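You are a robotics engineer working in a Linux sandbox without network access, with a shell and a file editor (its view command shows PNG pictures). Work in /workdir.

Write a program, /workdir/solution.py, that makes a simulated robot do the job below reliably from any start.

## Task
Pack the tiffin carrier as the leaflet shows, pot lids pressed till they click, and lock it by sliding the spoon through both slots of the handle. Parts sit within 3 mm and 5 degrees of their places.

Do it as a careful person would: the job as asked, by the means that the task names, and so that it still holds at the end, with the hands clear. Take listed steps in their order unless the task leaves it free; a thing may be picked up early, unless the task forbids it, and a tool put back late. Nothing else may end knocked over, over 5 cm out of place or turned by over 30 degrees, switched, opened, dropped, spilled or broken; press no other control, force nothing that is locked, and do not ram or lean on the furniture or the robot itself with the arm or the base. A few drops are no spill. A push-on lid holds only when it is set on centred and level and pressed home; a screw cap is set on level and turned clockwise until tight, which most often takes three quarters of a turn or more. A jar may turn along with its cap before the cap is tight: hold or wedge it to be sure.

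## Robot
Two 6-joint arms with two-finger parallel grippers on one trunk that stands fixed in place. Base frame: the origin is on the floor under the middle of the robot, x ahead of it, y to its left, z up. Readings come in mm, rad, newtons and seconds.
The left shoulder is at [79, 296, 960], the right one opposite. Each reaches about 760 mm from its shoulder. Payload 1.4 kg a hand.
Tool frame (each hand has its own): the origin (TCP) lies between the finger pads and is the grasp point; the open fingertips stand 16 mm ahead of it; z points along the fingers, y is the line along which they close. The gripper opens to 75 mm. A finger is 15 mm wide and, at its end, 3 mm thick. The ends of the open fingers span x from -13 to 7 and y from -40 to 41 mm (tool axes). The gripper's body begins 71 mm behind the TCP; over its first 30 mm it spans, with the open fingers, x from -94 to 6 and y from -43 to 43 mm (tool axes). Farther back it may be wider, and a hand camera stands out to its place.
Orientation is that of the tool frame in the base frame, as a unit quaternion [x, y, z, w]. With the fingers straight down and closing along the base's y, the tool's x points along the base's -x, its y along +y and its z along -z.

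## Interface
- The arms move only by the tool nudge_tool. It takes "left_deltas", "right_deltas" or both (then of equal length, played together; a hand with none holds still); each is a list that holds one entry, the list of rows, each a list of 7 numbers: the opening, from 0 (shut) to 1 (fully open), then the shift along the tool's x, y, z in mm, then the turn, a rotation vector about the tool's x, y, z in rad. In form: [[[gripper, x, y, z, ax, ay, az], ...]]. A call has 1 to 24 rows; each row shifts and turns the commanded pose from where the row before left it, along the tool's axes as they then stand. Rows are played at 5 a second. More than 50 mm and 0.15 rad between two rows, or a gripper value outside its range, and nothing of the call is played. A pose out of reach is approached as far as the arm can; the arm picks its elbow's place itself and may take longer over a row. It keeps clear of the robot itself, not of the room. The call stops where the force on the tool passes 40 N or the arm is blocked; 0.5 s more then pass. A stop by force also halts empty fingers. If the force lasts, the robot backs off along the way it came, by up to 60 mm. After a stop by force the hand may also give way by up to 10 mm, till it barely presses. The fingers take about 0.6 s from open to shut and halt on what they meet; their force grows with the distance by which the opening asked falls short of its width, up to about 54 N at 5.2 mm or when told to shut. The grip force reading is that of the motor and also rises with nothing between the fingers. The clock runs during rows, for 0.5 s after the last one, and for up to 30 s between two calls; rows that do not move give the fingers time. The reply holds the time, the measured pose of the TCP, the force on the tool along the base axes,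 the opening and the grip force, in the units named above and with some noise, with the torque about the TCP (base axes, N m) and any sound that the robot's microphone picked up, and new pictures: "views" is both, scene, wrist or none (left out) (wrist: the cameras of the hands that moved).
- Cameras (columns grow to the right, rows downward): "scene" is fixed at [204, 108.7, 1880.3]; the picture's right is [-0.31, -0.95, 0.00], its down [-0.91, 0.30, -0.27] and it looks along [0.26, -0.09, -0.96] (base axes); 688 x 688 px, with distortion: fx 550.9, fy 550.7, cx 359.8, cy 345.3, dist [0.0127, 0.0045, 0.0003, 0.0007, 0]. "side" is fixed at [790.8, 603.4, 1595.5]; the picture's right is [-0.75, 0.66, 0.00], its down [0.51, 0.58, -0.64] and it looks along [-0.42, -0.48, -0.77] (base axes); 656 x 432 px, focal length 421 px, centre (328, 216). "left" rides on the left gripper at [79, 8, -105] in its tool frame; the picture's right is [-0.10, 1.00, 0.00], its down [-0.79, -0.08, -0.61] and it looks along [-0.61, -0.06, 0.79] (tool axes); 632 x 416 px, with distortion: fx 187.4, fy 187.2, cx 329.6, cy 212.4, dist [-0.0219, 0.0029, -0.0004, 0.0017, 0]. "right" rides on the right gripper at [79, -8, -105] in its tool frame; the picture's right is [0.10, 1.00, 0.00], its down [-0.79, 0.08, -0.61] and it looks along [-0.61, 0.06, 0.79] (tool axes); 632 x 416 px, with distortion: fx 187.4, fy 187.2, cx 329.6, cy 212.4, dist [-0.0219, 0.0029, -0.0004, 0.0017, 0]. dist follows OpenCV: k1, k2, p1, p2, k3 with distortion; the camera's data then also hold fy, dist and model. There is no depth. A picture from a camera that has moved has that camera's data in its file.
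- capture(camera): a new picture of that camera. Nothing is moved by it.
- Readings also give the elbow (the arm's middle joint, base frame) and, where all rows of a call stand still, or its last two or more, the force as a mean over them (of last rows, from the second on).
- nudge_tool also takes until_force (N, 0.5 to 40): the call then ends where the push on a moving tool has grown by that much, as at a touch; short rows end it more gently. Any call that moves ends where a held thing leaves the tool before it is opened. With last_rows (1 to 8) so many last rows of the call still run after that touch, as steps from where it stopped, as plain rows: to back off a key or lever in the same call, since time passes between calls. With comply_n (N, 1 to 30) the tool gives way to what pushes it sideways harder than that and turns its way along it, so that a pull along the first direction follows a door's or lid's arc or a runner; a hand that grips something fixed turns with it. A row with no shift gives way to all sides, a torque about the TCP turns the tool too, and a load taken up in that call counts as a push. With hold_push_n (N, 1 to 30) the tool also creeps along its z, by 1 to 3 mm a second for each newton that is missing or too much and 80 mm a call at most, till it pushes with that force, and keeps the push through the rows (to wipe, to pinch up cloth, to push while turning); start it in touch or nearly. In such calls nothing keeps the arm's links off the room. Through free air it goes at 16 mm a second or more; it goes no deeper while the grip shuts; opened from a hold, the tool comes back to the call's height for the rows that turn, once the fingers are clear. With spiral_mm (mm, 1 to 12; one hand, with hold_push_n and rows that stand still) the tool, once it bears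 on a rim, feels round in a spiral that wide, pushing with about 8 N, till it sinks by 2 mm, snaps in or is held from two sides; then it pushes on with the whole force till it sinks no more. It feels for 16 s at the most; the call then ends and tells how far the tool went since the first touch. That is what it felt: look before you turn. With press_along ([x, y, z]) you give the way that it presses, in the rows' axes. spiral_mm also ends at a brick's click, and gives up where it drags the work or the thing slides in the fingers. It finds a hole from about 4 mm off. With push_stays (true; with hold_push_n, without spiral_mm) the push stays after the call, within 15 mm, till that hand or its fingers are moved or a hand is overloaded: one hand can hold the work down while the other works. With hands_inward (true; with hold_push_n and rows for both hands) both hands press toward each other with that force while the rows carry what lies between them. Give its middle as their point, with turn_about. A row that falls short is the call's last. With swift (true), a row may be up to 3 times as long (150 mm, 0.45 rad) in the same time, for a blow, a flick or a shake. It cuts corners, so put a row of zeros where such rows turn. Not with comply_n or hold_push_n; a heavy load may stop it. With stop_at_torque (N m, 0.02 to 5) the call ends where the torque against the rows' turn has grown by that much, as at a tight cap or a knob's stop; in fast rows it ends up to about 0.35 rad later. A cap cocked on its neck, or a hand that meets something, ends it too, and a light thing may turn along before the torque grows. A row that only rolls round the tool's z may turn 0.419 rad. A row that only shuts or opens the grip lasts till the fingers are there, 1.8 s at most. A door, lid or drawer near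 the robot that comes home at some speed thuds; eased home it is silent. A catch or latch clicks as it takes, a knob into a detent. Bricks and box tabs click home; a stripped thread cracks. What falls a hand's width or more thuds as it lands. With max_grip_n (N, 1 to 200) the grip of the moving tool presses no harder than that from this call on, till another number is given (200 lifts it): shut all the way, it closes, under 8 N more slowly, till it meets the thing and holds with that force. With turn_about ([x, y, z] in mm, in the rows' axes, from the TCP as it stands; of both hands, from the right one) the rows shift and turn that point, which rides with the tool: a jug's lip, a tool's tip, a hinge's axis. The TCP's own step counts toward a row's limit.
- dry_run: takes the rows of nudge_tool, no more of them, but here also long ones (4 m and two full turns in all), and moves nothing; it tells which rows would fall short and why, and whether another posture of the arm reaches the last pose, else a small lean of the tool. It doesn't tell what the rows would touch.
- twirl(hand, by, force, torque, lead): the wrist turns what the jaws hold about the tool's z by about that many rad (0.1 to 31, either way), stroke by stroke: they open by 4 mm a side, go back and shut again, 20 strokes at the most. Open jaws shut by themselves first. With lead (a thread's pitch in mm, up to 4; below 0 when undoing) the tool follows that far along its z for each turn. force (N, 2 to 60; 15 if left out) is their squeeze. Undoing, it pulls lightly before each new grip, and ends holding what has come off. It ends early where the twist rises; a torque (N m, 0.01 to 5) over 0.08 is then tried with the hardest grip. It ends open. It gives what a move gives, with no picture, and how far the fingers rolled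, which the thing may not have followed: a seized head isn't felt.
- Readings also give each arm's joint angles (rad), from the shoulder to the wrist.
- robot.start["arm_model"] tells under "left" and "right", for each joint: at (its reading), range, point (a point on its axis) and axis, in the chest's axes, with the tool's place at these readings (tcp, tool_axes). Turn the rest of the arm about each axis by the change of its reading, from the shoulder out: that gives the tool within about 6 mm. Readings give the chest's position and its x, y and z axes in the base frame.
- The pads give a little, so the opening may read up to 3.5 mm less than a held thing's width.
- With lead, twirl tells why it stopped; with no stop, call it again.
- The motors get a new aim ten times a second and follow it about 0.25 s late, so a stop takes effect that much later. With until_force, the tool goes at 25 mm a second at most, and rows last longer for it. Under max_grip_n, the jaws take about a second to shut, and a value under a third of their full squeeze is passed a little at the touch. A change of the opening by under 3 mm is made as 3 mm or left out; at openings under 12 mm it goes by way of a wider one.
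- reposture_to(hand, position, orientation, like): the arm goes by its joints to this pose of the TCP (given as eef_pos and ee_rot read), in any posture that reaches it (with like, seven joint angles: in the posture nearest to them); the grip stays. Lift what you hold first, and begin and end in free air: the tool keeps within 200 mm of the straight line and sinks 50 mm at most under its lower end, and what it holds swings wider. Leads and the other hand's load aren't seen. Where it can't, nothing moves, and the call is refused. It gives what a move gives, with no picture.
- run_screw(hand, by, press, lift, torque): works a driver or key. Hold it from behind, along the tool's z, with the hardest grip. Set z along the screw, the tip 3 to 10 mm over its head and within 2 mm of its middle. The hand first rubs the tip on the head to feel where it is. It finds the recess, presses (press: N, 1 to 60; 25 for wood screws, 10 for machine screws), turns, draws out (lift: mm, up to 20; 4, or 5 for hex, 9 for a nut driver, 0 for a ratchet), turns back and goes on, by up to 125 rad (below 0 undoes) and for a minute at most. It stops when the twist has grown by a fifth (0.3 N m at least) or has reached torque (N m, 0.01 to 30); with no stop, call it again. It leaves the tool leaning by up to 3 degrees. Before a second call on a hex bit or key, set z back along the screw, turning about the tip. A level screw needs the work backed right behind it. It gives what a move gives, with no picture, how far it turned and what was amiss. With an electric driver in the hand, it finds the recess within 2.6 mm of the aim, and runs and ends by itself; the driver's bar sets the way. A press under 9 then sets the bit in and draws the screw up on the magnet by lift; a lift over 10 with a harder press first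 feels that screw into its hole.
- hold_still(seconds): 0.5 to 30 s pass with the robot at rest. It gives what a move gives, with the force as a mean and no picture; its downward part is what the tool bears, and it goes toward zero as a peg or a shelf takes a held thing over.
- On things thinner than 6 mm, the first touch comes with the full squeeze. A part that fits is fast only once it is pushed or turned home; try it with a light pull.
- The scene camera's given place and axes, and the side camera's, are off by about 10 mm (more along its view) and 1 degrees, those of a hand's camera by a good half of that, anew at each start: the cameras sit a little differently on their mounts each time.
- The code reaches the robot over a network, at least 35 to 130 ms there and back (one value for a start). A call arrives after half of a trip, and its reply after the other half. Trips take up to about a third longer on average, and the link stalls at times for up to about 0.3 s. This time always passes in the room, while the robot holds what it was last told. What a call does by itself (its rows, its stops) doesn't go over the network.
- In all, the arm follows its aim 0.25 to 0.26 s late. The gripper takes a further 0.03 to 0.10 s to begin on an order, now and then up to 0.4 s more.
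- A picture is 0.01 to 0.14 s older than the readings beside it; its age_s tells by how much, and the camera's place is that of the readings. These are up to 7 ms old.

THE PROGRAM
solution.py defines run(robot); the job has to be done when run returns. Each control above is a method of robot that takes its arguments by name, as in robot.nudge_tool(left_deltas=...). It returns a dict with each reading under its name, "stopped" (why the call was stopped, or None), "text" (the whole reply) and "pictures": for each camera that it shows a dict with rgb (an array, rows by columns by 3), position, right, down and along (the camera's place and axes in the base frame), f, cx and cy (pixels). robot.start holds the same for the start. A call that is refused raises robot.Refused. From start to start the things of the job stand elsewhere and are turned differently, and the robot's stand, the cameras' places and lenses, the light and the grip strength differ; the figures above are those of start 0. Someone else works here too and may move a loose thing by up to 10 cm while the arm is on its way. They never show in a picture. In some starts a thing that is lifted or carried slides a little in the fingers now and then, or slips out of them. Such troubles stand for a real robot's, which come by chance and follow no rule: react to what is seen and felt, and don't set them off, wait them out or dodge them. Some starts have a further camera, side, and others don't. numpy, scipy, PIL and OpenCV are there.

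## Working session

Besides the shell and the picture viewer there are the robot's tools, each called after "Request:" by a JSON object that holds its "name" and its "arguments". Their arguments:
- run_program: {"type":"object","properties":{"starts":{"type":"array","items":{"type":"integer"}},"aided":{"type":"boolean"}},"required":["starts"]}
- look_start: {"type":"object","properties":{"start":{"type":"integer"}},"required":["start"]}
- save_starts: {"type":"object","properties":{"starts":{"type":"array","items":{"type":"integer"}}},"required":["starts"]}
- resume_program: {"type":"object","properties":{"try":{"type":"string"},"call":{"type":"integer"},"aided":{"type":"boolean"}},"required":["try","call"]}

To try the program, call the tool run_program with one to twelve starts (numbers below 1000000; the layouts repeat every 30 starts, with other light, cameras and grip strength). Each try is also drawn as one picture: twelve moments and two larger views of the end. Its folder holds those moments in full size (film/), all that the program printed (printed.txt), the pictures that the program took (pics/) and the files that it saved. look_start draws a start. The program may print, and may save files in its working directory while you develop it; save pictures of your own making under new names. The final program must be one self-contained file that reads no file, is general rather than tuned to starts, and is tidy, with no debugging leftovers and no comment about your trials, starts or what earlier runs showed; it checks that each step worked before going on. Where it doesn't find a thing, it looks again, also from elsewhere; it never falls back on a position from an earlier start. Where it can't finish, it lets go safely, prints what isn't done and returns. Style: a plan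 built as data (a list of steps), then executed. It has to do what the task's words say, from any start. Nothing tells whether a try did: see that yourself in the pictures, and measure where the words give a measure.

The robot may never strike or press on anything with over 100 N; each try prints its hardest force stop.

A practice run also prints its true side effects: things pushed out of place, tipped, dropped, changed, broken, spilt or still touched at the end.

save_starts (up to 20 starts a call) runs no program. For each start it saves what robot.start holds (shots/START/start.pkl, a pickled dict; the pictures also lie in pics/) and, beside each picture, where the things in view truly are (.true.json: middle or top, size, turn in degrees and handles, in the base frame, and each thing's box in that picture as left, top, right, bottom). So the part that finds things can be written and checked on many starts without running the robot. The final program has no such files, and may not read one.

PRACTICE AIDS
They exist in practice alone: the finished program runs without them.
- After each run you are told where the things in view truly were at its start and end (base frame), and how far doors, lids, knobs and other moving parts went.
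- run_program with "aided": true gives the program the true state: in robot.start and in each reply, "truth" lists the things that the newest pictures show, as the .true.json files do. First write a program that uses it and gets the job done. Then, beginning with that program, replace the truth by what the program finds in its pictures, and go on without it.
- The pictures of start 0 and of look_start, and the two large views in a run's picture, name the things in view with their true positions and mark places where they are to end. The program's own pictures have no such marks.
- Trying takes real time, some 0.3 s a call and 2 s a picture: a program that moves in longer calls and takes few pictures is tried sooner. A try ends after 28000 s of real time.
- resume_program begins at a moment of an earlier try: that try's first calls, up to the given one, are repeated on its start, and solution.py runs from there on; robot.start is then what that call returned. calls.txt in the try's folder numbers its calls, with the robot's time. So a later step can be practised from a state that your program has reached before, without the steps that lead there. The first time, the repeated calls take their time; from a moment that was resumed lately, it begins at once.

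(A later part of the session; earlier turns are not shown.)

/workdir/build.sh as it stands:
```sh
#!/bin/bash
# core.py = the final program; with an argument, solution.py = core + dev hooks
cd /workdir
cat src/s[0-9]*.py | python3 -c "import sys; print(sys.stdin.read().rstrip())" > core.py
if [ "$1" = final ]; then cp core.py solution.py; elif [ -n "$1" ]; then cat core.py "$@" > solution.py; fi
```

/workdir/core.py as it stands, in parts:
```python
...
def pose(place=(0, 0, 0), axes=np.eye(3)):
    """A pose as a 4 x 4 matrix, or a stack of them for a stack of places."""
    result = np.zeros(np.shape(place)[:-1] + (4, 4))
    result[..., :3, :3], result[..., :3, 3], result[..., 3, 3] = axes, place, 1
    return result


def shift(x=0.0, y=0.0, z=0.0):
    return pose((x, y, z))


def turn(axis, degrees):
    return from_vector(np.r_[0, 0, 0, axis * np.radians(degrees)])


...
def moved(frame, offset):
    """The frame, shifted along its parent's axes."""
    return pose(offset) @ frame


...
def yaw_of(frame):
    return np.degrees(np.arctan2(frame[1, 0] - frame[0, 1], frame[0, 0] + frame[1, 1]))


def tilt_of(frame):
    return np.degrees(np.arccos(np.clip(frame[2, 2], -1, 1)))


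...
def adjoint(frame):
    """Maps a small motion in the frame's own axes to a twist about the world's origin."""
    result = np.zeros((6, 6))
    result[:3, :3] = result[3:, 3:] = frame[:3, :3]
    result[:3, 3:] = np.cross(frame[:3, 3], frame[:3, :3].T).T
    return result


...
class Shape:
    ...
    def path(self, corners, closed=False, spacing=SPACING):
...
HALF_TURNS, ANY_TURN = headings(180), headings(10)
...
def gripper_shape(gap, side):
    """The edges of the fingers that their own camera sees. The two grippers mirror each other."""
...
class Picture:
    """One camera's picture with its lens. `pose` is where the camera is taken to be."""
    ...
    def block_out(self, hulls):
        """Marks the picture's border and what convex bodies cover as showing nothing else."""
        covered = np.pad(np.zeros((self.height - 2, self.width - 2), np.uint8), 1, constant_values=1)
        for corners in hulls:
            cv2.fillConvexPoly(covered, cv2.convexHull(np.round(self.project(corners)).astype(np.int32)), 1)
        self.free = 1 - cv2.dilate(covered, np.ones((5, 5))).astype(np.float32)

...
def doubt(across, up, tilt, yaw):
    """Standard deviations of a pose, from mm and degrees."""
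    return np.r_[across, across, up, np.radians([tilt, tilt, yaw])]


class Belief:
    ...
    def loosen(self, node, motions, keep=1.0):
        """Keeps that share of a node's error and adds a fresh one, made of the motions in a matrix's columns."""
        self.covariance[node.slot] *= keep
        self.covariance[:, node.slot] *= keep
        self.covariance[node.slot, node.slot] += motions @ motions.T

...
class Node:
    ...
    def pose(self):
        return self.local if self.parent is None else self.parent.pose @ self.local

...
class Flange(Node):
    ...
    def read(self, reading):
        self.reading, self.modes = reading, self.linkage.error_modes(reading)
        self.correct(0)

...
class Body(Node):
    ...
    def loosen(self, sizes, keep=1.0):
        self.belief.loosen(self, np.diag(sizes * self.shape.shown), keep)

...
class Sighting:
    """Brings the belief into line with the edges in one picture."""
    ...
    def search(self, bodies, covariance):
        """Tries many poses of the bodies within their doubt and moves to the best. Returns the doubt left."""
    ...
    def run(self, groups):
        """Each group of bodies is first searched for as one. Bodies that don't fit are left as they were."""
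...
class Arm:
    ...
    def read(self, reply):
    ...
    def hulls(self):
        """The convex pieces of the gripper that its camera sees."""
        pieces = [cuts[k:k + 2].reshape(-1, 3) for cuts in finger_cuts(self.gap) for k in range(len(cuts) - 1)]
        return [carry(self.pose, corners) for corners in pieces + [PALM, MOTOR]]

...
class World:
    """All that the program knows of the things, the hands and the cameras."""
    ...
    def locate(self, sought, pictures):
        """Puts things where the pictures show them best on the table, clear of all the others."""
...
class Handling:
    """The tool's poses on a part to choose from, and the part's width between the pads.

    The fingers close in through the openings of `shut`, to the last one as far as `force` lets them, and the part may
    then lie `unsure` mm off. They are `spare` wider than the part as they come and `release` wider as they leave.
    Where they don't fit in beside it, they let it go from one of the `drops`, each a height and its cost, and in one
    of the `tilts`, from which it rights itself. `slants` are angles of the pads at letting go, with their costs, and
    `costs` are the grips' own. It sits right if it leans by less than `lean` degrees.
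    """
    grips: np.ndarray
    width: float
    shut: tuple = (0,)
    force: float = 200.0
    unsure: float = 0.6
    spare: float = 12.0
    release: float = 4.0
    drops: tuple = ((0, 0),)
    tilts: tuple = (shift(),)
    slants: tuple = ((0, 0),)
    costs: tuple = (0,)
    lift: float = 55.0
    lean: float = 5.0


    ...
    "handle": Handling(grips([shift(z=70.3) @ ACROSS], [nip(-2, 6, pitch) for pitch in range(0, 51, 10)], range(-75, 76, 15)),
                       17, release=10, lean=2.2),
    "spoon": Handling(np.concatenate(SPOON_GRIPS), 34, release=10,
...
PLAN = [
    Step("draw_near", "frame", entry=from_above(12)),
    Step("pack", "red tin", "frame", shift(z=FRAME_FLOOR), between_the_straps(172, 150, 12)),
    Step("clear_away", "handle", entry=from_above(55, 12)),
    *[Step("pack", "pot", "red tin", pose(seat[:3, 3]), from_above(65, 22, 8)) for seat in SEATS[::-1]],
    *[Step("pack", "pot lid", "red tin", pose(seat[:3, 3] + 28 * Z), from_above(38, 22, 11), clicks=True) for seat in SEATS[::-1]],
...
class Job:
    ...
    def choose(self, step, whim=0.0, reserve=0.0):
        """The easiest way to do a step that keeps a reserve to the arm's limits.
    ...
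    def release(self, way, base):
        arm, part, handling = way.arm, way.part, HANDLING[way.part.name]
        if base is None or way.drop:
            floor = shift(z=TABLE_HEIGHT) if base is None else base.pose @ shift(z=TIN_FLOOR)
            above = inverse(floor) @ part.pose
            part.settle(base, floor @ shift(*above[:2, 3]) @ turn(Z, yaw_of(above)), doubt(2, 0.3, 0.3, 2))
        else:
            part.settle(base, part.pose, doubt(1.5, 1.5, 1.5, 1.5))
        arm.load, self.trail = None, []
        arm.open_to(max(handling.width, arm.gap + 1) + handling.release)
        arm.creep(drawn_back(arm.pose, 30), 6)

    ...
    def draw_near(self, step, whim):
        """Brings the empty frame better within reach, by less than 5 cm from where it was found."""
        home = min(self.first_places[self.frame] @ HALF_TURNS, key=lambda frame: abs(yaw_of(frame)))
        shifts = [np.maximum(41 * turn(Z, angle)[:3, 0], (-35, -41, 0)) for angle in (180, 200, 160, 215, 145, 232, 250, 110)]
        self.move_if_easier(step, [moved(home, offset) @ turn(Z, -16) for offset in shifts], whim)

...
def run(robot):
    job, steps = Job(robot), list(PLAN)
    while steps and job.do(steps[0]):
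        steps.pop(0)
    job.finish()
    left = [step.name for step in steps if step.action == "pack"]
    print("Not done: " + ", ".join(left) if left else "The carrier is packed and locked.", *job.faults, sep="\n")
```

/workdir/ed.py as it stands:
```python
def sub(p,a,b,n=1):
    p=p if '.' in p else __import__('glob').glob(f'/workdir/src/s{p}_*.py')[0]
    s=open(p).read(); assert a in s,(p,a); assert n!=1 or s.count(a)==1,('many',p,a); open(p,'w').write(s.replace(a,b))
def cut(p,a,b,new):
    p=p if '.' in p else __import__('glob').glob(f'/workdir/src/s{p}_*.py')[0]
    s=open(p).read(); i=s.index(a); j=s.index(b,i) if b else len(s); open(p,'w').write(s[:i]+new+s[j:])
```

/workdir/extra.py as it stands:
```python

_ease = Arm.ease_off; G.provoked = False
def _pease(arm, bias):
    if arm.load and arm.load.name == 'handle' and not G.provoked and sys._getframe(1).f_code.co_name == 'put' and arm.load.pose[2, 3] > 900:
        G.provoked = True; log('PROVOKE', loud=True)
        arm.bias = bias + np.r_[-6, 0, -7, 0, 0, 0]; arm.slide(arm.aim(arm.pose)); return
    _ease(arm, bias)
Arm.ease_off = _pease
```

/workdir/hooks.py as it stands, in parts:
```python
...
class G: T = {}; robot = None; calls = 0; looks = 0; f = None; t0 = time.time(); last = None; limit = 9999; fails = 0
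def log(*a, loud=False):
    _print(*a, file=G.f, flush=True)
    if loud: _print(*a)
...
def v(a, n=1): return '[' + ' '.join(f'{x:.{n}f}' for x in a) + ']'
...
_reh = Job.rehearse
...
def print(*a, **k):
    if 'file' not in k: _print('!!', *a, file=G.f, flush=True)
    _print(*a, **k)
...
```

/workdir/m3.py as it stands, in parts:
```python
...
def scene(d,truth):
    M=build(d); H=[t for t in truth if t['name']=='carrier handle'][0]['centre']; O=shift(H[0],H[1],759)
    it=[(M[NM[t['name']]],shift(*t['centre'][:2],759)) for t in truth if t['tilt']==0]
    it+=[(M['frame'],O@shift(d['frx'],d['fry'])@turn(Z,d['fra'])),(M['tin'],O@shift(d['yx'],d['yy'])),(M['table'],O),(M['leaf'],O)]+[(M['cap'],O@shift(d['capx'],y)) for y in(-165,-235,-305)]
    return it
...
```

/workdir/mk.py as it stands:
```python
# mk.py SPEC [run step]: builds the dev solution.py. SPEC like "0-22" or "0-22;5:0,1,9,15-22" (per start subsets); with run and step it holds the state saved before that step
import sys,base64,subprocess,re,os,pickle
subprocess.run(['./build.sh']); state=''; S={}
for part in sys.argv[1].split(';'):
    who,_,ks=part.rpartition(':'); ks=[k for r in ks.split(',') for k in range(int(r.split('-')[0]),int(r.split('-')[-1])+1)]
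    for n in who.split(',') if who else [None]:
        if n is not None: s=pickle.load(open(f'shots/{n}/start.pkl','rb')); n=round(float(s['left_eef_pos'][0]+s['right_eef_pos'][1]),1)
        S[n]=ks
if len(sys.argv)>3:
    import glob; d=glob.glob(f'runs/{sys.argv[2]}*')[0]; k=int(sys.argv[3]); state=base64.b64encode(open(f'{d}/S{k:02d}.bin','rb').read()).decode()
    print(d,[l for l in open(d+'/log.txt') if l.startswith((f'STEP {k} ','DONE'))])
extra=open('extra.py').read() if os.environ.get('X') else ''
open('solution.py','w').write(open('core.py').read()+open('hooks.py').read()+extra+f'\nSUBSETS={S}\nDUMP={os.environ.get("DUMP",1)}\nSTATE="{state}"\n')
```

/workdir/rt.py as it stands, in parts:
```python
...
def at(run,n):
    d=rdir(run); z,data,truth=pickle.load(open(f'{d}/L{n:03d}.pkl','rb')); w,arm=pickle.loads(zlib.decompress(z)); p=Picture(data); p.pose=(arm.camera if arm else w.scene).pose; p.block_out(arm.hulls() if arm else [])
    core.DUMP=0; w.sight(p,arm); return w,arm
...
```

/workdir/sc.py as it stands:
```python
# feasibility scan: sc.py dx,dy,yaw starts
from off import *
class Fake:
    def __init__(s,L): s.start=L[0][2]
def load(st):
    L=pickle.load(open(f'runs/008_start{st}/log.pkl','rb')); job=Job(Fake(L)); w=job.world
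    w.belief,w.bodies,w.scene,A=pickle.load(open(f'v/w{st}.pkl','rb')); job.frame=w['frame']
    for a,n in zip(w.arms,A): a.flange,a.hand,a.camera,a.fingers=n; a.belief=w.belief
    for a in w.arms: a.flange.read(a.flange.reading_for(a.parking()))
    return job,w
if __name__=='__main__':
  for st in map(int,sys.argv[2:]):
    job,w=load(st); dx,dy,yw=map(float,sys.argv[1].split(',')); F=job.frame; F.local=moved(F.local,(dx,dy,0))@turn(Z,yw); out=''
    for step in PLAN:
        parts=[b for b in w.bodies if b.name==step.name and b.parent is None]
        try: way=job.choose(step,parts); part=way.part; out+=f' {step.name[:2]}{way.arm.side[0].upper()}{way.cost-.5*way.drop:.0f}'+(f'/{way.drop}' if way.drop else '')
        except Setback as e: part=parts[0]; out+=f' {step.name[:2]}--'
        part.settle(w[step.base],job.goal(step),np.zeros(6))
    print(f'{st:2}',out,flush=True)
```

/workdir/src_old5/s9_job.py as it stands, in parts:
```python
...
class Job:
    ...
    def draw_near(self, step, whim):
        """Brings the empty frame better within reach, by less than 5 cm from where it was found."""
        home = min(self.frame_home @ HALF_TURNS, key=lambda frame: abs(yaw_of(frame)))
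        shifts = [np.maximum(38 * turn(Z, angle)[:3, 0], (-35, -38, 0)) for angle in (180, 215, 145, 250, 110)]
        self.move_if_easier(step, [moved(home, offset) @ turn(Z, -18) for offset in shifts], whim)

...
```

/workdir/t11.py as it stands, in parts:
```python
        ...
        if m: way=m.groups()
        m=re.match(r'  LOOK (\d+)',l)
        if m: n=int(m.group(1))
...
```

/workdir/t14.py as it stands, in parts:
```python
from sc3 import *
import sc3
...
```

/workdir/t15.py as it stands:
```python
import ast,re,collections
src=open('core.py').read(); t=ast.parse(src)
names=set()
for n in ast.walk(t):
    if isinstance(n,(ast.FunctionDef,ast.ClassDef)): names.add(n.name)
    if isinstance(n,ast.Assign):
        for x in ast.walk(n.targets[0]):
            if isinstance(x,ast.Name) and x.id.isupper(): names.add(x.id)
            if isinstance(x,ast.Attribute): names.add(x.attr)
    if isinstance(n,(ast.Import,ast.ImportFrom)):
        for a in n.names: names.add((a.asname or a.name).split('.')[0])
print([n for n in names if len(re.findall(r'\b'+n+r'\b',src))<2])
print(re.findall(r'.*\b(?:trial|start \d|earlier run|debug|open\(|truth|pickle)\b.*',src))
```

```bash
cd /workdir && cat > fd.py <<'E'
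# the frame's estimated distance from where it was found, after each step
import re,glob,sys,numpy as np
for d in sorted(sum([glob.glob(f'runs/{p}_start*') for p in sys.argv[1:]],[])):
    L=open(d+'/log.txt').read()
    m=re.search(r'WAY frame .* from \[([^\]]*)\]',L)
    if not m: continue
    h=np.array(m.group(1).split(),float)[:2]
    F=np.array([x.split() for x in re.findall(r'FRAME \[([^\]]*)\]',L)],float)
    print(d[5:].ljust(13),np.round(F[0,:2]-h),np.round(F[-1,:2]-F[0,:2]),' '.join('%.0f'%x for x in np.linalg.norm(F[:,:2]-h,axis=1)),'yaw %.0f %.0f'%((F[0,5]+90)%180-90,(F[-1,5]+90)%180-90))
E
python3 fd.py 028 029 030 034 037 040 041
```

```text
028_start33   [-30. -20.] [-6. -2.] 36 36 36 36 35 36 39 38 38 38 39 39 38 43 42 43 43 42 42 43 43 44 42 yaw -17 -14
028_start34   [-35.  -1.] [-2.  6.] 36 37 37 37 38 38 38 38 38 38 37 38 38 38 38 37 38 38 38 38 37 37 37 yaw -18 -23
028_start46   [-31.  -1.] [-7.  9.] 31 37 37 36 38 38 39 39 39 39 39 39 39 39 39 39 39 39 39 39 39 39 39 yaw -15 -21
029_start55   [-36.  -0.] [-2.  4.] 36 33 33 34 33 34 36 36 36 36 35 36 36 36 36 36 37 37 37 37 37 37 38 yaw -17 -14
029_start60   [-34. -23.] [290. 210.] 41 47 47 44 45 45 45 45 45 45 45 210 317 317 yaw -18 -31
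029_start61   [-32.  -1.] [-18.  -4.] 32 35 35 30 35 35 50 51 52 52 50 50 yaw -14 -11
029_start63   [-33. -22.] [-1.  2.] 39 39 40 39 38 40 39 39 38 39 39 39 39 39 39 39 38 39 39 39 40 40 39 yaw -15 -12
029_start65   [-33.   1.] [1. 8.] 33 34 34 35 35 36 35 36 35 35 34 35 35 35 35 33 31 32 31 31 31 31 33 yaw -15 -13
029_start73   [-32.  23.] [-1.  5.] 40 42 42 44 42 42 42 44 44 44 42 43 43 43 43 43 43 44 44 43 42 43 44 yaw -17 -16
029_start78   [-36.   1.] [ 0. 14.] 36 35 35 35 38 38 38 40 39 39 39 39 39 39 39 39 39 39 38 38 38 38 39 yaw -16 -23
029_start89   [-35.  -2.] [-3.  2.] 35 40 40 38 38 38 38 37 37 37 37 38 38 38 38 38 38 38 38 38 38 38 38 yaw -16 -16
030_start103  [-36.  12.] [ 1. -5.] 38 40 40 40 41 41 40 40 41 40 40 40 40 35 36 35 35 36 36 36 36 35 36 yaw -15 -22
030_start63   [-34. -21.] [0. 2.] 40 39 39 41 39 40 40 39 40 39 40 40 39 39 40 39 39 39 39 39 39 40 39 yaw -16 -15
030_start90   [-27. -30.] [-3. -0.] 40 42 41 41 41 40 43 42 43 43 42 42 42 43 43 43 42 42 42 43 42 44 43 yaw -15 -15
030_start93   [-34. -21.] [ 1. -4.] 40 41 41 40 41 42 42 41 43 42 41 40 41 42 42 41 42 42 42 41 41 43 42 yaw -15 -15
030_start95   [-23. -33.] [ 0. 10.] 40 41 41 40 40 40 40 39 40 40 40 40 41 41 41 40 40 40 40 40 40 40 32 yaw -16 -18
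030_start98   [-35. -21.] [ 1. -1.] 41 41 40 41 41 41 41 40 41 41 41 41 40 40 40 41 41 40 40 40 40 40 41 yaw -16 -16
034_start120  [-26. -32.] [20. 91.] 41 41 41 41 40 41 42 40 41 41 41 41 40 41 41 41 41 40 40 40 41 41 60 yaw -16 -14
034_start121  [-33. -14.] [-0.  6.] 36 38 38 39 37 38 38 38 38 38 36 36 36 36 36 36 36 36 36 36 36 36 34 yaw -15 -23
034_start123  [-35. -23.] [ 0. -2.] 42 43 42 43 43 43 45 45 43 43 42 44 43 43 43 43 43 42 43 43 43 44 43 yaw -17 -16
034_start133  [-37.  15.] [2. 4.] 40 38 37 38 41 41 41 42 42 41 40 40 40 40 40 40 40 41 40 40 39 39 40 yaw -19 -22
034_start142  [-36. -22.] [1. 0.] 42 42 42 41 42 43 43 42 43 43 42 43 42 43 43 42 42 43 43 42 42 42 41 yaw -15 -13
034_start145  [-33. -14.] [-1.  2.] 36 37 37 38 37 37 37 36 37 37 36 36 36 37 37 37 37 36 36 36 36 37 36 yaw -14 -15
037_start150  [-26. -31.] [ 0. -0.] 41 41 41 41 41 41 44 41 40 40 41 41 41 41 41 41 40 40 41 40 40 43 41 yaw -18 -18
037_start151  [-35. -14.] [1. 4.] 38 38 38 39 37 38 38 38 38 38 38 38 38 36 38 37 37 37 37 37 36 37 36 yaw -16 -17
037_start153  [-36. -21.] [ 3. -1.] 41 41 40 41 41 41 41 40 40 40 39 40 40 40 40 40 39 39 38 39 38 39 39 yaw -15 -14
037_start154  [-34.  -1.] [-2.  2.] 34 36 36 36 38 37 36 37 38 38 37 38 38 38 38 37 37 37 37 37 37 37 36 yaw -15 -15
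037_start159  [-32. -15.] [-1.  1.] 36 36 36 37 36 37 38 36 36 36 36 36 36 36 37 36 36 36 36 36 35 36 36 yaw -14 -14
037_start160  [-33. -23.] [ 3. -0.] 41 38 38 41 41 40 41 40 39 39 38 39 39 39 39 39 39 38 38 38 39 39 39 yaw -16 -16
037_start163  [-34.  12.] [-10.   2.] 37 38 38 38 48 48 46 46 46 46 45 46 47 46 46 46 46 47 46 46 46 46 46 yaw -17 -19
040_start180  [-33. -23.] [-1. -0.] 41 41 41 41 40 42 44 42 40 41 40 41 41 41 42 41 40 41 41 41 40 41 42 yaw -16 -15
040_start181  [-38. -15.] [8. 4.] 41 39 39 39 38 39 38 37 36 36 33 34 34 33 32 32 32 32 32 32 31 32 31 yaw -19 -26
040_start183  [-35. -21.] [-5. -4.] 41 43 43 51 48 49 52 49 50 49 48 48 48 50 49 48 47 47 47 47 47 47 47 yaw -16 -14
040_start187  [-26. -32.] [-2. -1.] 41 42 42 44 43 43 43 43 43 43 42 43 42 43 43 43 42 43 42 43 42 43 43 yaw -18 -16
040_start189  [-32. -23.] [-4. -0.] 39 42 41 41 40 40 43 42 42 42 44 43 42 43 42 43 43 43 43 43 41 43 43 yaw -17 -15
040_start190  [-33. -24.] [-0.  0.] 41 43 42 41 40 42 44 42 41 41 41 41 41 42 42 41 42 40 41 40 41 42 41 yaw -17 -16
040_start193  [-35.  16.] [-0.  2.] 38 39 39 39 40 39 39 41 40 39 39 38 39 38 39 38 38 39 39 39 38 38 39 yaw -15 -17
041_start193  [-38.  13.] [-3.  4.] 40 42 44 yaw -16 -19
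041_start63   [-36. -21.] [-2.  2.] 42 41 43 yaw -16 -14
041_start89   [-34. -23.] [-3.  2.] 41 42 43 yaw -14 -14
041_start95   [-25. -34.] [-8. -2.] 42 49 49 yaw -16 -22
```

```bash
cd /workdir && python3 lg.py 040_start183 3 3 | tail -32 | cut -c1-190; python3 lg.py 037_start163 4 4 | tail -30 | cut -c1-190
```

```text
STEP 3 pot call 103
WAY pot left cost 10 drop 4 from [ 391.9 -103.1  759. ] pick h-50 p35 r0 put h-84 p35 r-0 grip [-5.1  0.  42.1]
c104 l12 [389.9 -97.5 857.2] lag [-0.6 -2.6 -1.7] 0.3 F [0 -1 -1] g28.1
c105 l1 [389.7 -97.5 856.7] lag [-0.4 -2.5 -1.2] 0.3 F [1 -0 -0] g52.1
LOOK 27 c106 l h[0.6 -0.7 -0.4] fg0.30  | pot 329 s0.36 d[0.1 0.3 0 0 0 0]
c107 l2 [388.4 -100 829.1] lag [0.2 0.2 -1.3] 0.3 F [1 -0 0] g52.1
c108 l3 [388.8 -100.2 801.1] lag [0.3 0.8 -1.2] 0.5 F [0 -0 0] g52.1
c109 l2 [389.3 -100.2 800.3] lag [-0.2 0.8 -0.4] 0.3 F [0 -1 1] g39.0
c110 l4 [389.0 -97.6 851.9] lag [0.7 -2.2 2.2] 0.5 F [0 -0 -2] g38.9 T[419 -112 827 y0 t0]
LOOK 28 c111 l h[0.8 0.1 0.4] fg0.37  | pot 227 s0.38 d[0.2 -0.1 0.5 -0.2 -0.7 0]
c112 l5 [386.3 30.4 902.9] lag [0.3 -3.5 2.6] 0.4 F [2 -2 -1] g38.9 T[417 17 880 y5 t1]
LOOK 29 c113 l h[0.1 1.2 -0.3] fg0.49  | pot 226 s0.35 d[0 -0.1 0.1 -0.1 -0.2 0]
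c114 l5 [440.6 24.0 888.9] lag [0 -0.8 0.5] 0.4 F [0 -1 1] g38.9 T[469 9 866 y-14 t1]
c115 l5 [494.5 19.5 876.2] lag [0.5 0 -3.0] 0.4 F [4 -2 -1] g38.9 T[522 5 853 y-34 t1]
c116 l1 [494.4 21.2 871.7] lag [1.1 -1.0 -1.2] 0.4 F [-6 1 -2] g38.9 T[522 7 849 y-34 t1]
LOOK 30 c117 l h[-0.1 0.6 0.2] fg0.44  | pot 229 s0.42 d[0.1 -0.1 0 -0.1 -0.2 0]
c118 l4 [496.3 19.3 829.5] lag [-0.5 -0.6 -1.6] 0.3 F [1 0 0] g38.9 T[525 8 807 y-33 t1]
c119 l1 [494.5 19.6 827.2] lag [0.5 -0.8 0.3] 0.7 F [3 -2 -1] g38.9 T[523 8 804 y-33 t1]
c120 l1 [494.5 19.6 828.2] lag [0.8 -0.9 0.8] 0.5 F [-0 1 -1] g38.9 T[523 8 805 y-33 t1]
LOOK 31 c121 l h[0.5 0.5 0.4] fg0.47  | frame 505 s0.37 d[-0.5 -2.8 0 0.1 -0.1 0.2] | pot 226 s0.35 d[0.1 0 0 -0.1 -0.2 0]
c122 l1 [495.5 17.0 816.6] lag [-1.4 -1.1 -1.0] 0.2 F [0 1 1] g38.9 T[525 5 795 y-33 t1]
c123 l1 [493.8 17.0 813.2] lag [-1.0 -1.2 1.3] 0.3 F [4 -3 -1] g38.9 T[522 5 790 y-33 t1]
c124 l1 [493.5 17.3 813.7] lag [-0.8 -1.7 2.0] 0.4 F [4 -0 -2] g38.9 T[522 6 790 y-33 t2]
c125 l1 [492.7 17.2 814.5] lag [0 -2.0 2.2] 0.3 F [3 -1 -2] g38.9 T[521 5 791 y-33 t2]
LOOK 32 c126 l h[0.3 0.2 0.3] fg0.43  | frame 387 s0.46 d[-1.6 -2.0 0 0 -0.1 2.2] | pot 229 s0.42 d[0 0 0 0 -0.1 0]
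c127 l1 [492.1 15.0 811.8] lag [-0.2 -2.3 1.2] 0.3 F [4 -1 1] g38.9 T[521 3 789 y-31 t1]
c128 l1 [492.2 15.0 811.9] lag [-0.3 -2.3 1.1] 0.2 F [-5 4 0] g42.9
c129 l3 [491.2 13.3 839.3] lag [0.3 -0.6 4.1] 0.6 F [1 1 -2] g42.9
LOOK 33 c130 l h[0.5 0.5 0.2] fg0.34  | frame 555 s0.29 d[-0.9 -3.1 0 0.1 0 2.0] | pot 323 s0.44 d[0.9 0.7 0 -0.1 0 0]
MISFIT pot [0.7 0.1 0] [0.6 -0.3 0 0 0.1 -69.9]
FRAME [514.5 32.8 757.9 0.1 0.3 -9.0] | red tin [-1.1 1.1 4.8 -0.2 -0.5 -0.1] T[541 26 791 y-98 t0] | pot [-17.6 -28.6 8.2 0.1 -0.5 -70.1] T[520 -1 784 y-32 t0]
TRUE pot [-17.0 -29.7 -7.0] yaw 66 tilt 0 basetilt 0 est [0.6 -0.3 0 0 0.1 -69.9] goal [-17.0 -29.4 3.4]
c113 r1 [472.5 -92.3 841.2] lag [-0.1 -0.7 -0.9] 0.3 F [2 0 -0] g42.9
c114 r4 [423.1 -119.9 834.8] lag [1.0 0 0.5] 0.2 F [2 2 0] g42.9
c115 r13 [427.1 -262.1 855.4] lag [0.1 0 1.0] 0.5 F [2 0 -1] g42.9
c116 r1 [426.2 -262.2 855.2] lag [1.0 0.1 1.2] 0.3 F [0 -1 -1] g51.9
LOOK 32 c117 r h[0.8 -0.1 -1.3] fg0.50  | pot 283 s0.39 d[-0.2 0.2 0 0 0 0]
c118 r3 [425.8 -261.2 829.4] lag [0.6 -0.5 -0.4] 0.3 F [1 -1 1] g51.9
c119 r3 [425.7 -261.9 801.8] lag [1.4 -0.1 -0.8] 0.6 F [-0 1 -0] g51.9
c120 r2 [425.8 -262.2 801.5] lag [1.3 0.2 -0.5] 0.1 F [-0 -1 0] g39.0
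c121 r5 [425.9 -262.2 856.1] lag [1.1 -0.2 -0.1] 0.4 F [-0 -0 -2] g39.0 T[419 -266 831 y0 t0]
LOOK 33 c122 r h[-0.1 -0.4 -0.2] fg0.58  | pot 219 s0.40 d[0.2 0 0.5 0 -0.8 0]
c123 r14 [424.0 -94.0 888.0] lag [0.8 2.3 0.4] 0.2 F [-3 -2 -0] g39.0 T[416 -93 864 y76 t0]
LOOK 34 c124 r h[0.2 -1.6 -0.2] fg0.57  | pot 219 s0.36 d[0.1 0 0.2 0 -0.1 0]
c125 r5 [487.0 -78.5 881.3] lag [1.7 0.2 -0.4] 0.4 F [-2 -2 -0] g39.0 T[477 -73 858 y83 t0]
c126 r5 [551.6 -63.7 872.9] lag [1.4 0.2 0.2] 0.2 F [-3 -1 -1] g39.0 T[540 -57 850 y91 t0]
LOOK 35 c127 r h[-0.6 0.2 0] fg0.56  | frame 715 s0.43 d[5.6 2.5 0 0 0 0.7] | pot 343 s0.17 d[0 0 -0.1 0 0 0] | pot 219 s0.38 d[0.1 0 0 0 -0.3 0]
LOOK 36 c127 r h[-0.5 0.4 0] fg0.56  | frame 656 s0.36 d[8.3 4.4 0.1 0.1 0 -1.1] | pot 219 s0.38 d[0.1 0 0 0 -0.3 0]
c128 r1 [541.7 -64.9 871.2] lag [2.1 1.3 2.1] 0.5 F [2 1 -0] g39.0 T[531 -62 846 y90 t1]
c129 r1 [542.3 -63.5 873.9] lag [1.8 0.8 0.8] 0.3 F [-2 -2 -2] g39.0 T[532 -60 850 y90 t1]
c130 r4 [542.8 -62.6 832.9] lag [1.4 -0.2 -1.8] 0.4 F [-0 -0 1] g39.0 T[533 -59 809 y90 t1]
c131 r1 [542.4 -63.1 829.3] lag [1.4 -0.3 0] 0.2 F [3 1 -1] g39.0 T[532 -60 805 y90 t1]
LOOK 37 c132 r h[0.7 -0.8 0.9] fg0.60  | frame 710 s0.32 d[1.2 -1.2 0 0 0 -0.6] | pot 218 s0.33 d[0 0 0 0.1 -0.1 0]
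c133 r1 [542.5 -61.6 816.8] lag [1.2 -0.1 -0.7] 0.4 F [0 -0 1] g39.0 T[533 -58 794 y89 t1]
LOOK 38 c134 r h[-0.8 -0.4 -0.6] fg0.62  | frame 647 s0.35 d[1.1 -0.9 -0.2 0 0 -0.6] | pot 215 s0.33 d[0.1 0.1 0 0.1 -0.1 0]
c135 r1 [542.1 -60.2 812.1] lag [1.2 -0.3 -0.8] 0.5 F [-0 -1 0] g39.0 T[532 -57 788 y89 t1]
c136 r1 [541.8 -60.1 811.9] lag [1.5 -0.4 -0.6] 0.4 F [-2 -1 0] g43.0
c137 r3 [542.2 -59.9 840.9] lag [0.6 -0.4 0.2] 0.3 F [0 -1 -1] g43.0
LOOK 39 c138 r h[1.0 -0.4 0.7] fg0.56  | pot 281 s0.40 d[-1.3 0.1 0 0 0 0]
MISFIT pot [0.9 0 0] [-0.6 -0.7 0 0 0 70.3]
FRAME [549.8 -90.6 759.3 -0.2 0 158.3] | pot [15.0 29.7 7.6 0.4 -1.0 -99.5] T[512 -112 784 y-19 t0] | pot [16.5 -29.7 6.8 -0.1 -0.2 -109.2] T[531 -57 784 y88 t0]
TRUE pot [-17.4 28.9 -7.0] yaw 17 tilt 0 basetilt 0 est [-0.6 -0.7 0 0 0 70.3] goal [-17.0 29.4 3.4]
```

```bash
cd /workdir && export OMP_NUM_THREADS=1; cat rt.py | head -40; cat > t16.py <<'E'
# the handle's lean as seen after letting go, with a looser prior
from rt import *
import re
for d in sorted(sum((glob.glob(f'runs/{r}_*') for r in sys.argv[1:]),[])):
    L=open(d+'/log.txt').read()
    if 'TRUE handle' not in L: continue
    t=L[:L.index('TRUE handle')]; n=int(re.findall(r'LOOK (\d+)',t)[-1]); c=re.findall(r'LOOK (\d+) (c\d+)',t); n=min(int(a) for a,b in c if b==c[-1][1])
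    if not os.path.exists(f'{d}/L{n:03d}.pkl'): continue
    out=''
    for extra in 0,2.5,4:
        blob,data,truth=pickle.load(open(f'{d}/L{n:03d}.pkl','rb')); w,arm=pickle.loads(zlib.decompress(blob)); h=w['handle']
        w.belief.loosen(h,(adjoint(shift(z=41))*np.radians([0,0,0,0,extra,0])))
        p=Picture(data); p.pose=arm.camera.pose; p.block_out(arm.hulls()); G.quiet=True
        arm.fingers.own_shape=gripper_shape(arm.gap,arm.sign)
        Sighting(w.belief,p,arm.camera,w.bodies,arm.fingers).run([[arm.fingers],w.bodies])
        out+=' %.1f s%.2f |'%(tilt_of(h.local),h.support)
    print(d[5:],re.search(r'TRUE handle.*? tilt (\d+)',L).group(1),out)
E
python3 t16.py 029 030 034 037 040 2>&1 | tail -42
```

```text
# rt.py run step look : state of the job at a step, with the world as it was after a look
from off import *
G.f=sys.stdout; print=core._print
def at(run,n):
    d=rdir(run); z,data,truth=pickle.load(open(f'{d}/L{n:03d}.pkl','rb')); w,arm=pickle.loads(zlib.decompress(z)); p=Picture(data); p.pose=(arm.camera if arm else w.scene).pose; p.block_out(arm.hulls() if arm else [])
    core.DUMP=0; w.sight(p,arm); return w,arm
def why(w,arm,T,gap,without=None,load=None):
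    own=gripper_balls(gap); 
    if load is not None: own=np.r_[own,load]
    P=np.r_[carry(T,own[:,:3]),arm.linkage.balls(T[None])[0,:,:3]]; r=np.r_[own[:,3],arm.linkage.balls(T[None])[0,:,3]]; out=[((P[:,2]-r-759).min(),'table',carry(inverse(T),P[(P[:,2]-r).argmin()]))]
    for b in w.bodies:
        if not b.rides_on(without):
            d=np.min([s.distance(P) for s in b.solids()],0)-r; out.append((d.min(),b.name,carry(inverse(T),P[d.argmin()])))
    return ' | '.join(f'{n} {d:.1f} {v(p,0)}' for d,n,p in sorted(out,key=lambda o:o[0])[:2])
def loadballs(arm): return arm.load and np.concatenate([s.placed(arm.load.local).balls() for s in arm.load.shape.solids])
029_start55 0  1.4 s0.50 | 1.5 s0.50 | 1.7 s0.50 |
029_start63 0  1.2 s0.42 | 1.6 s0.41 | 1.8 s0.41 |
029_start65 0  0.5 s0.42 | 0.5 s0.42 | 0.5 s0.42 |
029_start68 0  0.9 s0.47 | 1.0 s0.47 | 1.0 s0.47 |
029_start73 0  1.1 s0.49 | 1.4 s0.48 | 1.6 s0.48 |
029_start78 0  0.1 s0.49 | 0.1 s0.49 | 0.1 s0.49 |
029_start82 0  0.6 s0.49 | 0.6 s0.48 | 0.6 s0.49 |
029_start89 6  2.8 s0.47 | 5.3 s0.52 | 6.2 s0.52 |
030_start103 0  0.6 s0.43 | 0.8 s0.44 | 0.9 s0.43 |
030_start63 6  3.6 s0.51 | 6.1 s0.56 | 2.8 s0.27 |
030_start90 0  0.4 s0.42 | 0.3 s0.42 | 0.3 s0.42 |
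030_start92 0  0.3 s0.48 | 0.3 s0.48 | 0.3 s0.48 |
030_start93 0  0.4 s0.49 | 0.4 s0.50 | 0.4 s0.50 |
030_start95 0  0.2 s0.40 | 0.4 s0.40 | 0.5 s0.41 |
030_start98 0  0.8 s0.44 | 0.7 s0.44 | 0.6 s0.44 |
034_start120 0  0.4 s0.49 | 0.3 s0.49 | 0.3 s0.50 |
034_start121 6  2.8 s0.43 | 5.4 s0.47 | 6.3 s0.47 |
034_start122 0  0.4 s0.49 | 0.7 s0.49 | 0.8 s0.49 |
034_start123 0  0.5 s0.42 | 0.7 s0.42 | 1.7 s0.30 |
034_start133 0  0.8 s0.42 | 0.9 s0.42 | 1.0 s0.42 |
034_start142 0  0.3 s0.51 | 0.3 s0.51 | 0.3 s0.52 |
034_start145 0  0.8 s0.43 | 1.2 s0.43 | 1.4 s0.43 |
037_start150 0  0.6 s0.50 | 0.5 s0.50 | 0.5 s0.50 |
037_start151 0  1.6 s0.44 | 1.9 s0.44 | 0.8 s0.18 |
037_start153 0  0.6 s0.47 | 0.4 s0.47 | 0.4 s0.47 |
037_start154 0  0.1 s0.40 | 0.0 s0.40 | 0.0 s0.40 |
037_start159 0  0.6 s0.40 | 0.8 s0.39 | 0.9 s0.40 |
037_start160 6  3.1 s0.50 | 5.8 s0.54 | 6.4 s0.55 |
037_start163 0  1.1 s0.46 | 1.7 s0.46 | 2.0 s0.46 |
040_start180 0  0.1 s0.51 | 0.1 s0.52 | 0.1 s0.52 |
040_start181 0  0.5 s0.41 | 0.7 s0.41 | 0.8 s0.41 |
040_start183 0  0.7 s0.43 | 0.7 s0.42 | 0.7 s0.42 |
040_start187 0  0.5 s0.49 | 0.7 s0.50 | 0.7 s0.50 |
040_start189 0  0.5 s0.54 | 0.6 s0.53 | 0.7 s0.54 |
040_start190 0  0.7 s0.48 | 1.4 s0.39 | 1.2 s0.48 |
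040_start193 6  0.6 s0.21 | 5.1 s0.46 | 5.7 s0.45 |
```

```bash
cd /workdir && export OMP_NUM_THREADS=1; cat > t17.py <<'E'
# rehearsal totals for the frame's shift
from sc3 import *
G.quiet=True
for st in map(int,sys.argv[1:]):
    job,w=load(st); home=min(job.frame.pose@HALF_TURNS,key=lambda f:abs(yaw_of(f))); out=''
    for size,angle in (41,215),(38,215),(38,207),(41,232),(38,225):
        s=np.maximum(size*turn(Z,angle)[:3,0],(-35,-41,0)); out+=' | %d/%d %.1f'%(size,angle,_reh(job,PLAN[0],moved(home,s)@turn(Z,-16)))
    print(st,v(home[:2,3],0),out,flush=True)
E
sed -i 's/^from sc3 import \*/from sc3 import *\n_reh=core._reh/' t17.py
(timeout 400 python3 t17.py 3 9 0 > c1.txt 2>&1 &  timeout 400 python3 t17.py 10 24 7 > c2.txt 2>&1; wait); cat c1.txt c2.txt
```

```text
3 [606 59]  | 41/215 70.1 | 38/215 73.9 | 38/207 73.6 | 41/232 73.5 | 38/225 75.5
Traceback (most recent call last):
  File "/workdir/t17.py", line 6, in <module>
    job,w=load(st); home=min(job.frame.pose@HALF_TURNS,key=lambda f:abs(yaw_of(f))); out=''
          ~~~~^^^^
  File "/workdir/sc.py", line 6, in load
    L=pickle.load(open(f'runs/008_start{st}/log.pkl','rb')); job=Job(Fake(L)); w=job.world
                  ~~~~^^^^^^^^^^^^^^^^^^^^^^^^^^^^^^^^^^^^
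FileNotFoundError: [Errno 2] No such file or directory: 'runs/008_start9/log.pkl'
Traceback (most recent call last):
  File "/workdir/t17.py", line 6, in <module>
    job,w=load(st); home=min(job.frame.pose@HALF_TURNS,key=lambda f:abs(yaw_of(f))); out=''
          ~~~~^^^^
  File "/workdir/sc.py", line 6, in load
    L=pickle.load(open(f'runs/008_start{st}/log.pkl','rb')); job=Job(Fake(L)); w=job.world
                  ~~~~^^^^^^^^^^^^^^^^^^^^^^^^^^^^^^^^^^^^
FileNotFoundError: [Errno 2] No such file or directory: 'runs/008_start10/log.pkl'
```

```bash
cd /workdir && export OMP_NUM_THREADS=1; sed -i 's/for extra in 0,2.5,4:/for extra in (0,2.6),(2,2.6),(1.3,2):/; s/w.belief.loosen(h,.*/h.loosen(doubt(extra[0],0,extra[1],0))/' t16.py; python3 t16.py 029 030 034 037 040 2>&1 | awk '$2==6 || $3>1.3 || $6>1.3 || $9>1.3'
```

```text
029_start55 0  1.7 s0.50 | 1.4 s0.51 | 1.5 s0.50 |
029_start63 0  1.7 s0.41 | 1.3 s0.42 | 1.4 s0.42 |
029_start73 0  1.6 s0.48 | 1.5 s0.48 | 1.5 s0.48 |
029_start89 6  4.8 s0.51 | 4.6 s0.51 | 4.3 s0.51 |
030_start63 6  5.9 s0.56 | 5.6 s0.56 | 5.3 s0.56 |
034_start121 6  5.2 s0.49 | 4.7 s0.48 | 4.4 s0.48 |
037_start151 0  2.1 s0.43 | 1.7 s0.44 | 1.8 s0.44 |
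037_start160 6  5.4 s0.53 | 4.8 s0.52 | 4.5 s0.52 |
037_start163 0  1.5 s0.46 | 1.4 s0.46 | 1.4 s0.46 |
040_start193 6  4.9 s0.46 | 4.4 s0.47 | 0.7 s0.13 |
```

```bash
cd /workdir && export OMP_NUM_THREADS=1; cat > e51.py <<'E'
from ed import *
sub('9','''17, release=10, lean=2.2),''','''17, release=22, wobble=2.8, lean=3),''')
sub('9','''    lean: float = 5.0
''','''    wobble: float = 1.5
    lean: float = 5.0
''')
sub('9','''`costs` are the grips' own. It sits right if it leans by less than `lean` degrees.
''','''`costs` are the grips' own. Let go, it may shift and tip by about `wobble` mm and degrees. It sits right if it leans
    by less than `lean` degrees.
''')
sub('9','doubt(1.5, 1.5, 1.5, 1.5))','doubt(handling.wobble, 1.5, handling.wobble, 1.5))')
sub('9','np.maximum(41 * turn(Z, angle)[:3, 0], (-35, -41, 0))','np.maximum(38 * turn(Z, angle)[:3, 0], (-35, -38, 0))')
E
python3 e51.py && ./build.sh; cat src/s6_search.py; cat > t18.py <<'E'
from sc3 import *
import resource
r=lambda: resource.getrusage(resource.RUSAGE_SELF).ru_maxrss//1024
print('base',r()); s=pickle.load(open('shots/3/start.pkl','rb'))
class R: start=s
w=World(R); print('world',r()); p=Picture(s['pictures']['scene']); p.pose=w.scene.pose; p.block_out([]); t=time.time(); w.locate(w.bodies,[p]); print('locate',r(),time.time()-t)
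E
python3 t18.py; python3 - <<'E'
import sys; sys.argv=['x']
from sc3 import *
import resource
r=lambda: resource.getrusage(resource.RUSAGE_SELF).ru_maxrss//1024
job,w=load(3); print(r()); job.choose(PLAN[17]); print('choose',r())
E
free -m
```

```text
# ---------------------------------------------------------------- finding things on the table

class Search:
    """Scores a shape at every place and heading on a patch of the table, in several pictures at once."""

    CELL, LEVEL, BORDER = 3.0, 4.0, 75
    TANGENTS = np.r_[[turn(Z, k * 180 / DIRECTIONS)[:3, 0] for k in range(DIRECTIONS)], [Z]]

    def __init__(self, pictures, low, high, height):
        margin = self.BORDER * self.CELL
        xs, ys = (np.arange(low[k] - margin, high[k] + margin, self.CELL) for k in (0, 1))
        self.cells = np.stack(np.meshgrid(xs, ys, [height], indexing="ij"), -1)[:, :, 0].astype(np.float32)
        self.places = self.window(self.cells, (0, 0))
        self.pictures, self.found = pictures, {}

    def window(self, image, offset):
        i, j = self.BORDER + np.clip(np.round(np.asarray(offset[:2]) / self.CELL).astype(int), -self.BORDER, self.BORDER)
        return image[i:i + image.shape[0] - 2 * self.BORDER, j:j + image.shape[1] - 2 * self.BORDER]

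    def view(self, picture, level):
        """The cells' pixels at a height, their slopes along x, y and z, and how well the picture shows them."""
        pixels, above = (picture.project(self.cells + np.float32((level * self.LEVEL + z) * Z)).astype(np.float32) for z in (0, 1))
        slopes = np.stack([*np.gradient(pixels, self.CELL, axis=(0, 1)), above - pixels], -1)
        area = np.abs(slopes[..., 0, 0] * slopes[..., 1, 1] - slopes[..., 0, 1] * slopes[..., 1, 0])
        return picture, pixels, slopes, picture.sample(picture.free, pixels) * np.minimum(4 * area, 1)

    def layer(self, views, sought):
        """How clearly a colour, or an edge along one of TANGENTS, shows over each cell in the views of one height."""
        total = count = 0
        for picture, pixels, slopes, shown in views:
            if sought in COLOURS:
                value = picture.likeness(sought, pixels)
            else:
                tangents = sum(slopes[..., k] * float(part) for k, part in enumerate(self.TANGENTS[sought]) if part)
                value = picture.edge_score(pixels, tangents[..., ::-1] * np.float32([1, -1]), 1.5)
            total, count = total + value * shown, count + shown
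        return (total / (count + 1)).astype(np.float32)

    def marks(self, shape):
        """What is to show of a shape, by level and by colour or tangent: in which rest, where, and with what weight."""
        eye, marks = np.array([1, 2, 3000.0]), defaultdict(lambda: defaultdict(list))
        points, spans = shape.outline(eye)
        shown = np.flatnonzero(~hidden_by(shape.solids, eye, points))
        shown = shown[evenly(np.where(shown < shape.plain, 0.3, 1), min(len(shown), 90))]
        for k, rest in enumerate(shape.rests):
            ways = np.abs(unit(spans[shown]) @ rest[:3, :3].T @ self.TANGENTS.T)
            own = [(point, way.argmax(), 1 / len(shown)) for point, way in zip(carry(rest, points[shown]), ways) if way.max() > 0.92]
            for spots, weight in (shape.spots, 0.5), (shape.around, -0.4):
                own += [(spot, shape.colour, weight / len(spots)) for spot in carry(rest, spots)]
            for point, sought, weight in own:
                marks[round(point[2] / self.LEVEL)][sought].append((k, point, np.float32(weight)))
        return marks

    def scores(self, shape):
        """For each place, the best score among the poses in which the shape may rest, and which pose has it."""
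        scores = np.zeros((len(shape.rests),) + self.places.shape[:2], np.float32)
        for level, by_kind in self.marks(shape).items():
            views = [self.view(picture, level) for picture in self.pictures]
            for sought, marks in by_kind.items():
                layer = self.layer(views, sought)
                for k, point, weight in marks:
                    scores[k] += weight * self.window(layer, point)
        return scores.max(0), scores.argmax(0)

    def best(self, shape, is_free):
        """The likeliest pose of a shape among the places that are free, or None."""
        if shape not in self.found:
            self.found[shape] = self.scores(shape)
        scores, which = self.found[shape]
        order = np.argsort(-scores, axis=None)[:5000]
        places = self.places.reshape(-1, 3)[order].astype(float)
        free = is_free(places)
        return moved(shape.rests[which.flat[order[free.argmax()]]], places[free.argmax()]) if free.any() else None


base 92
world 128
locate 253 6.317151308059692
132
choose 132
               total        used        free      shared  buff/cache   available
Mem:            3984         424        3326          13         505        3560
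Swap:              0           0           0
```

```bash
cd /workdir && export OMP_NUM_THREADS=1; python3 mk.py "0-22" && python3 t15.py
```

```text
['__getitem__']
[]
```

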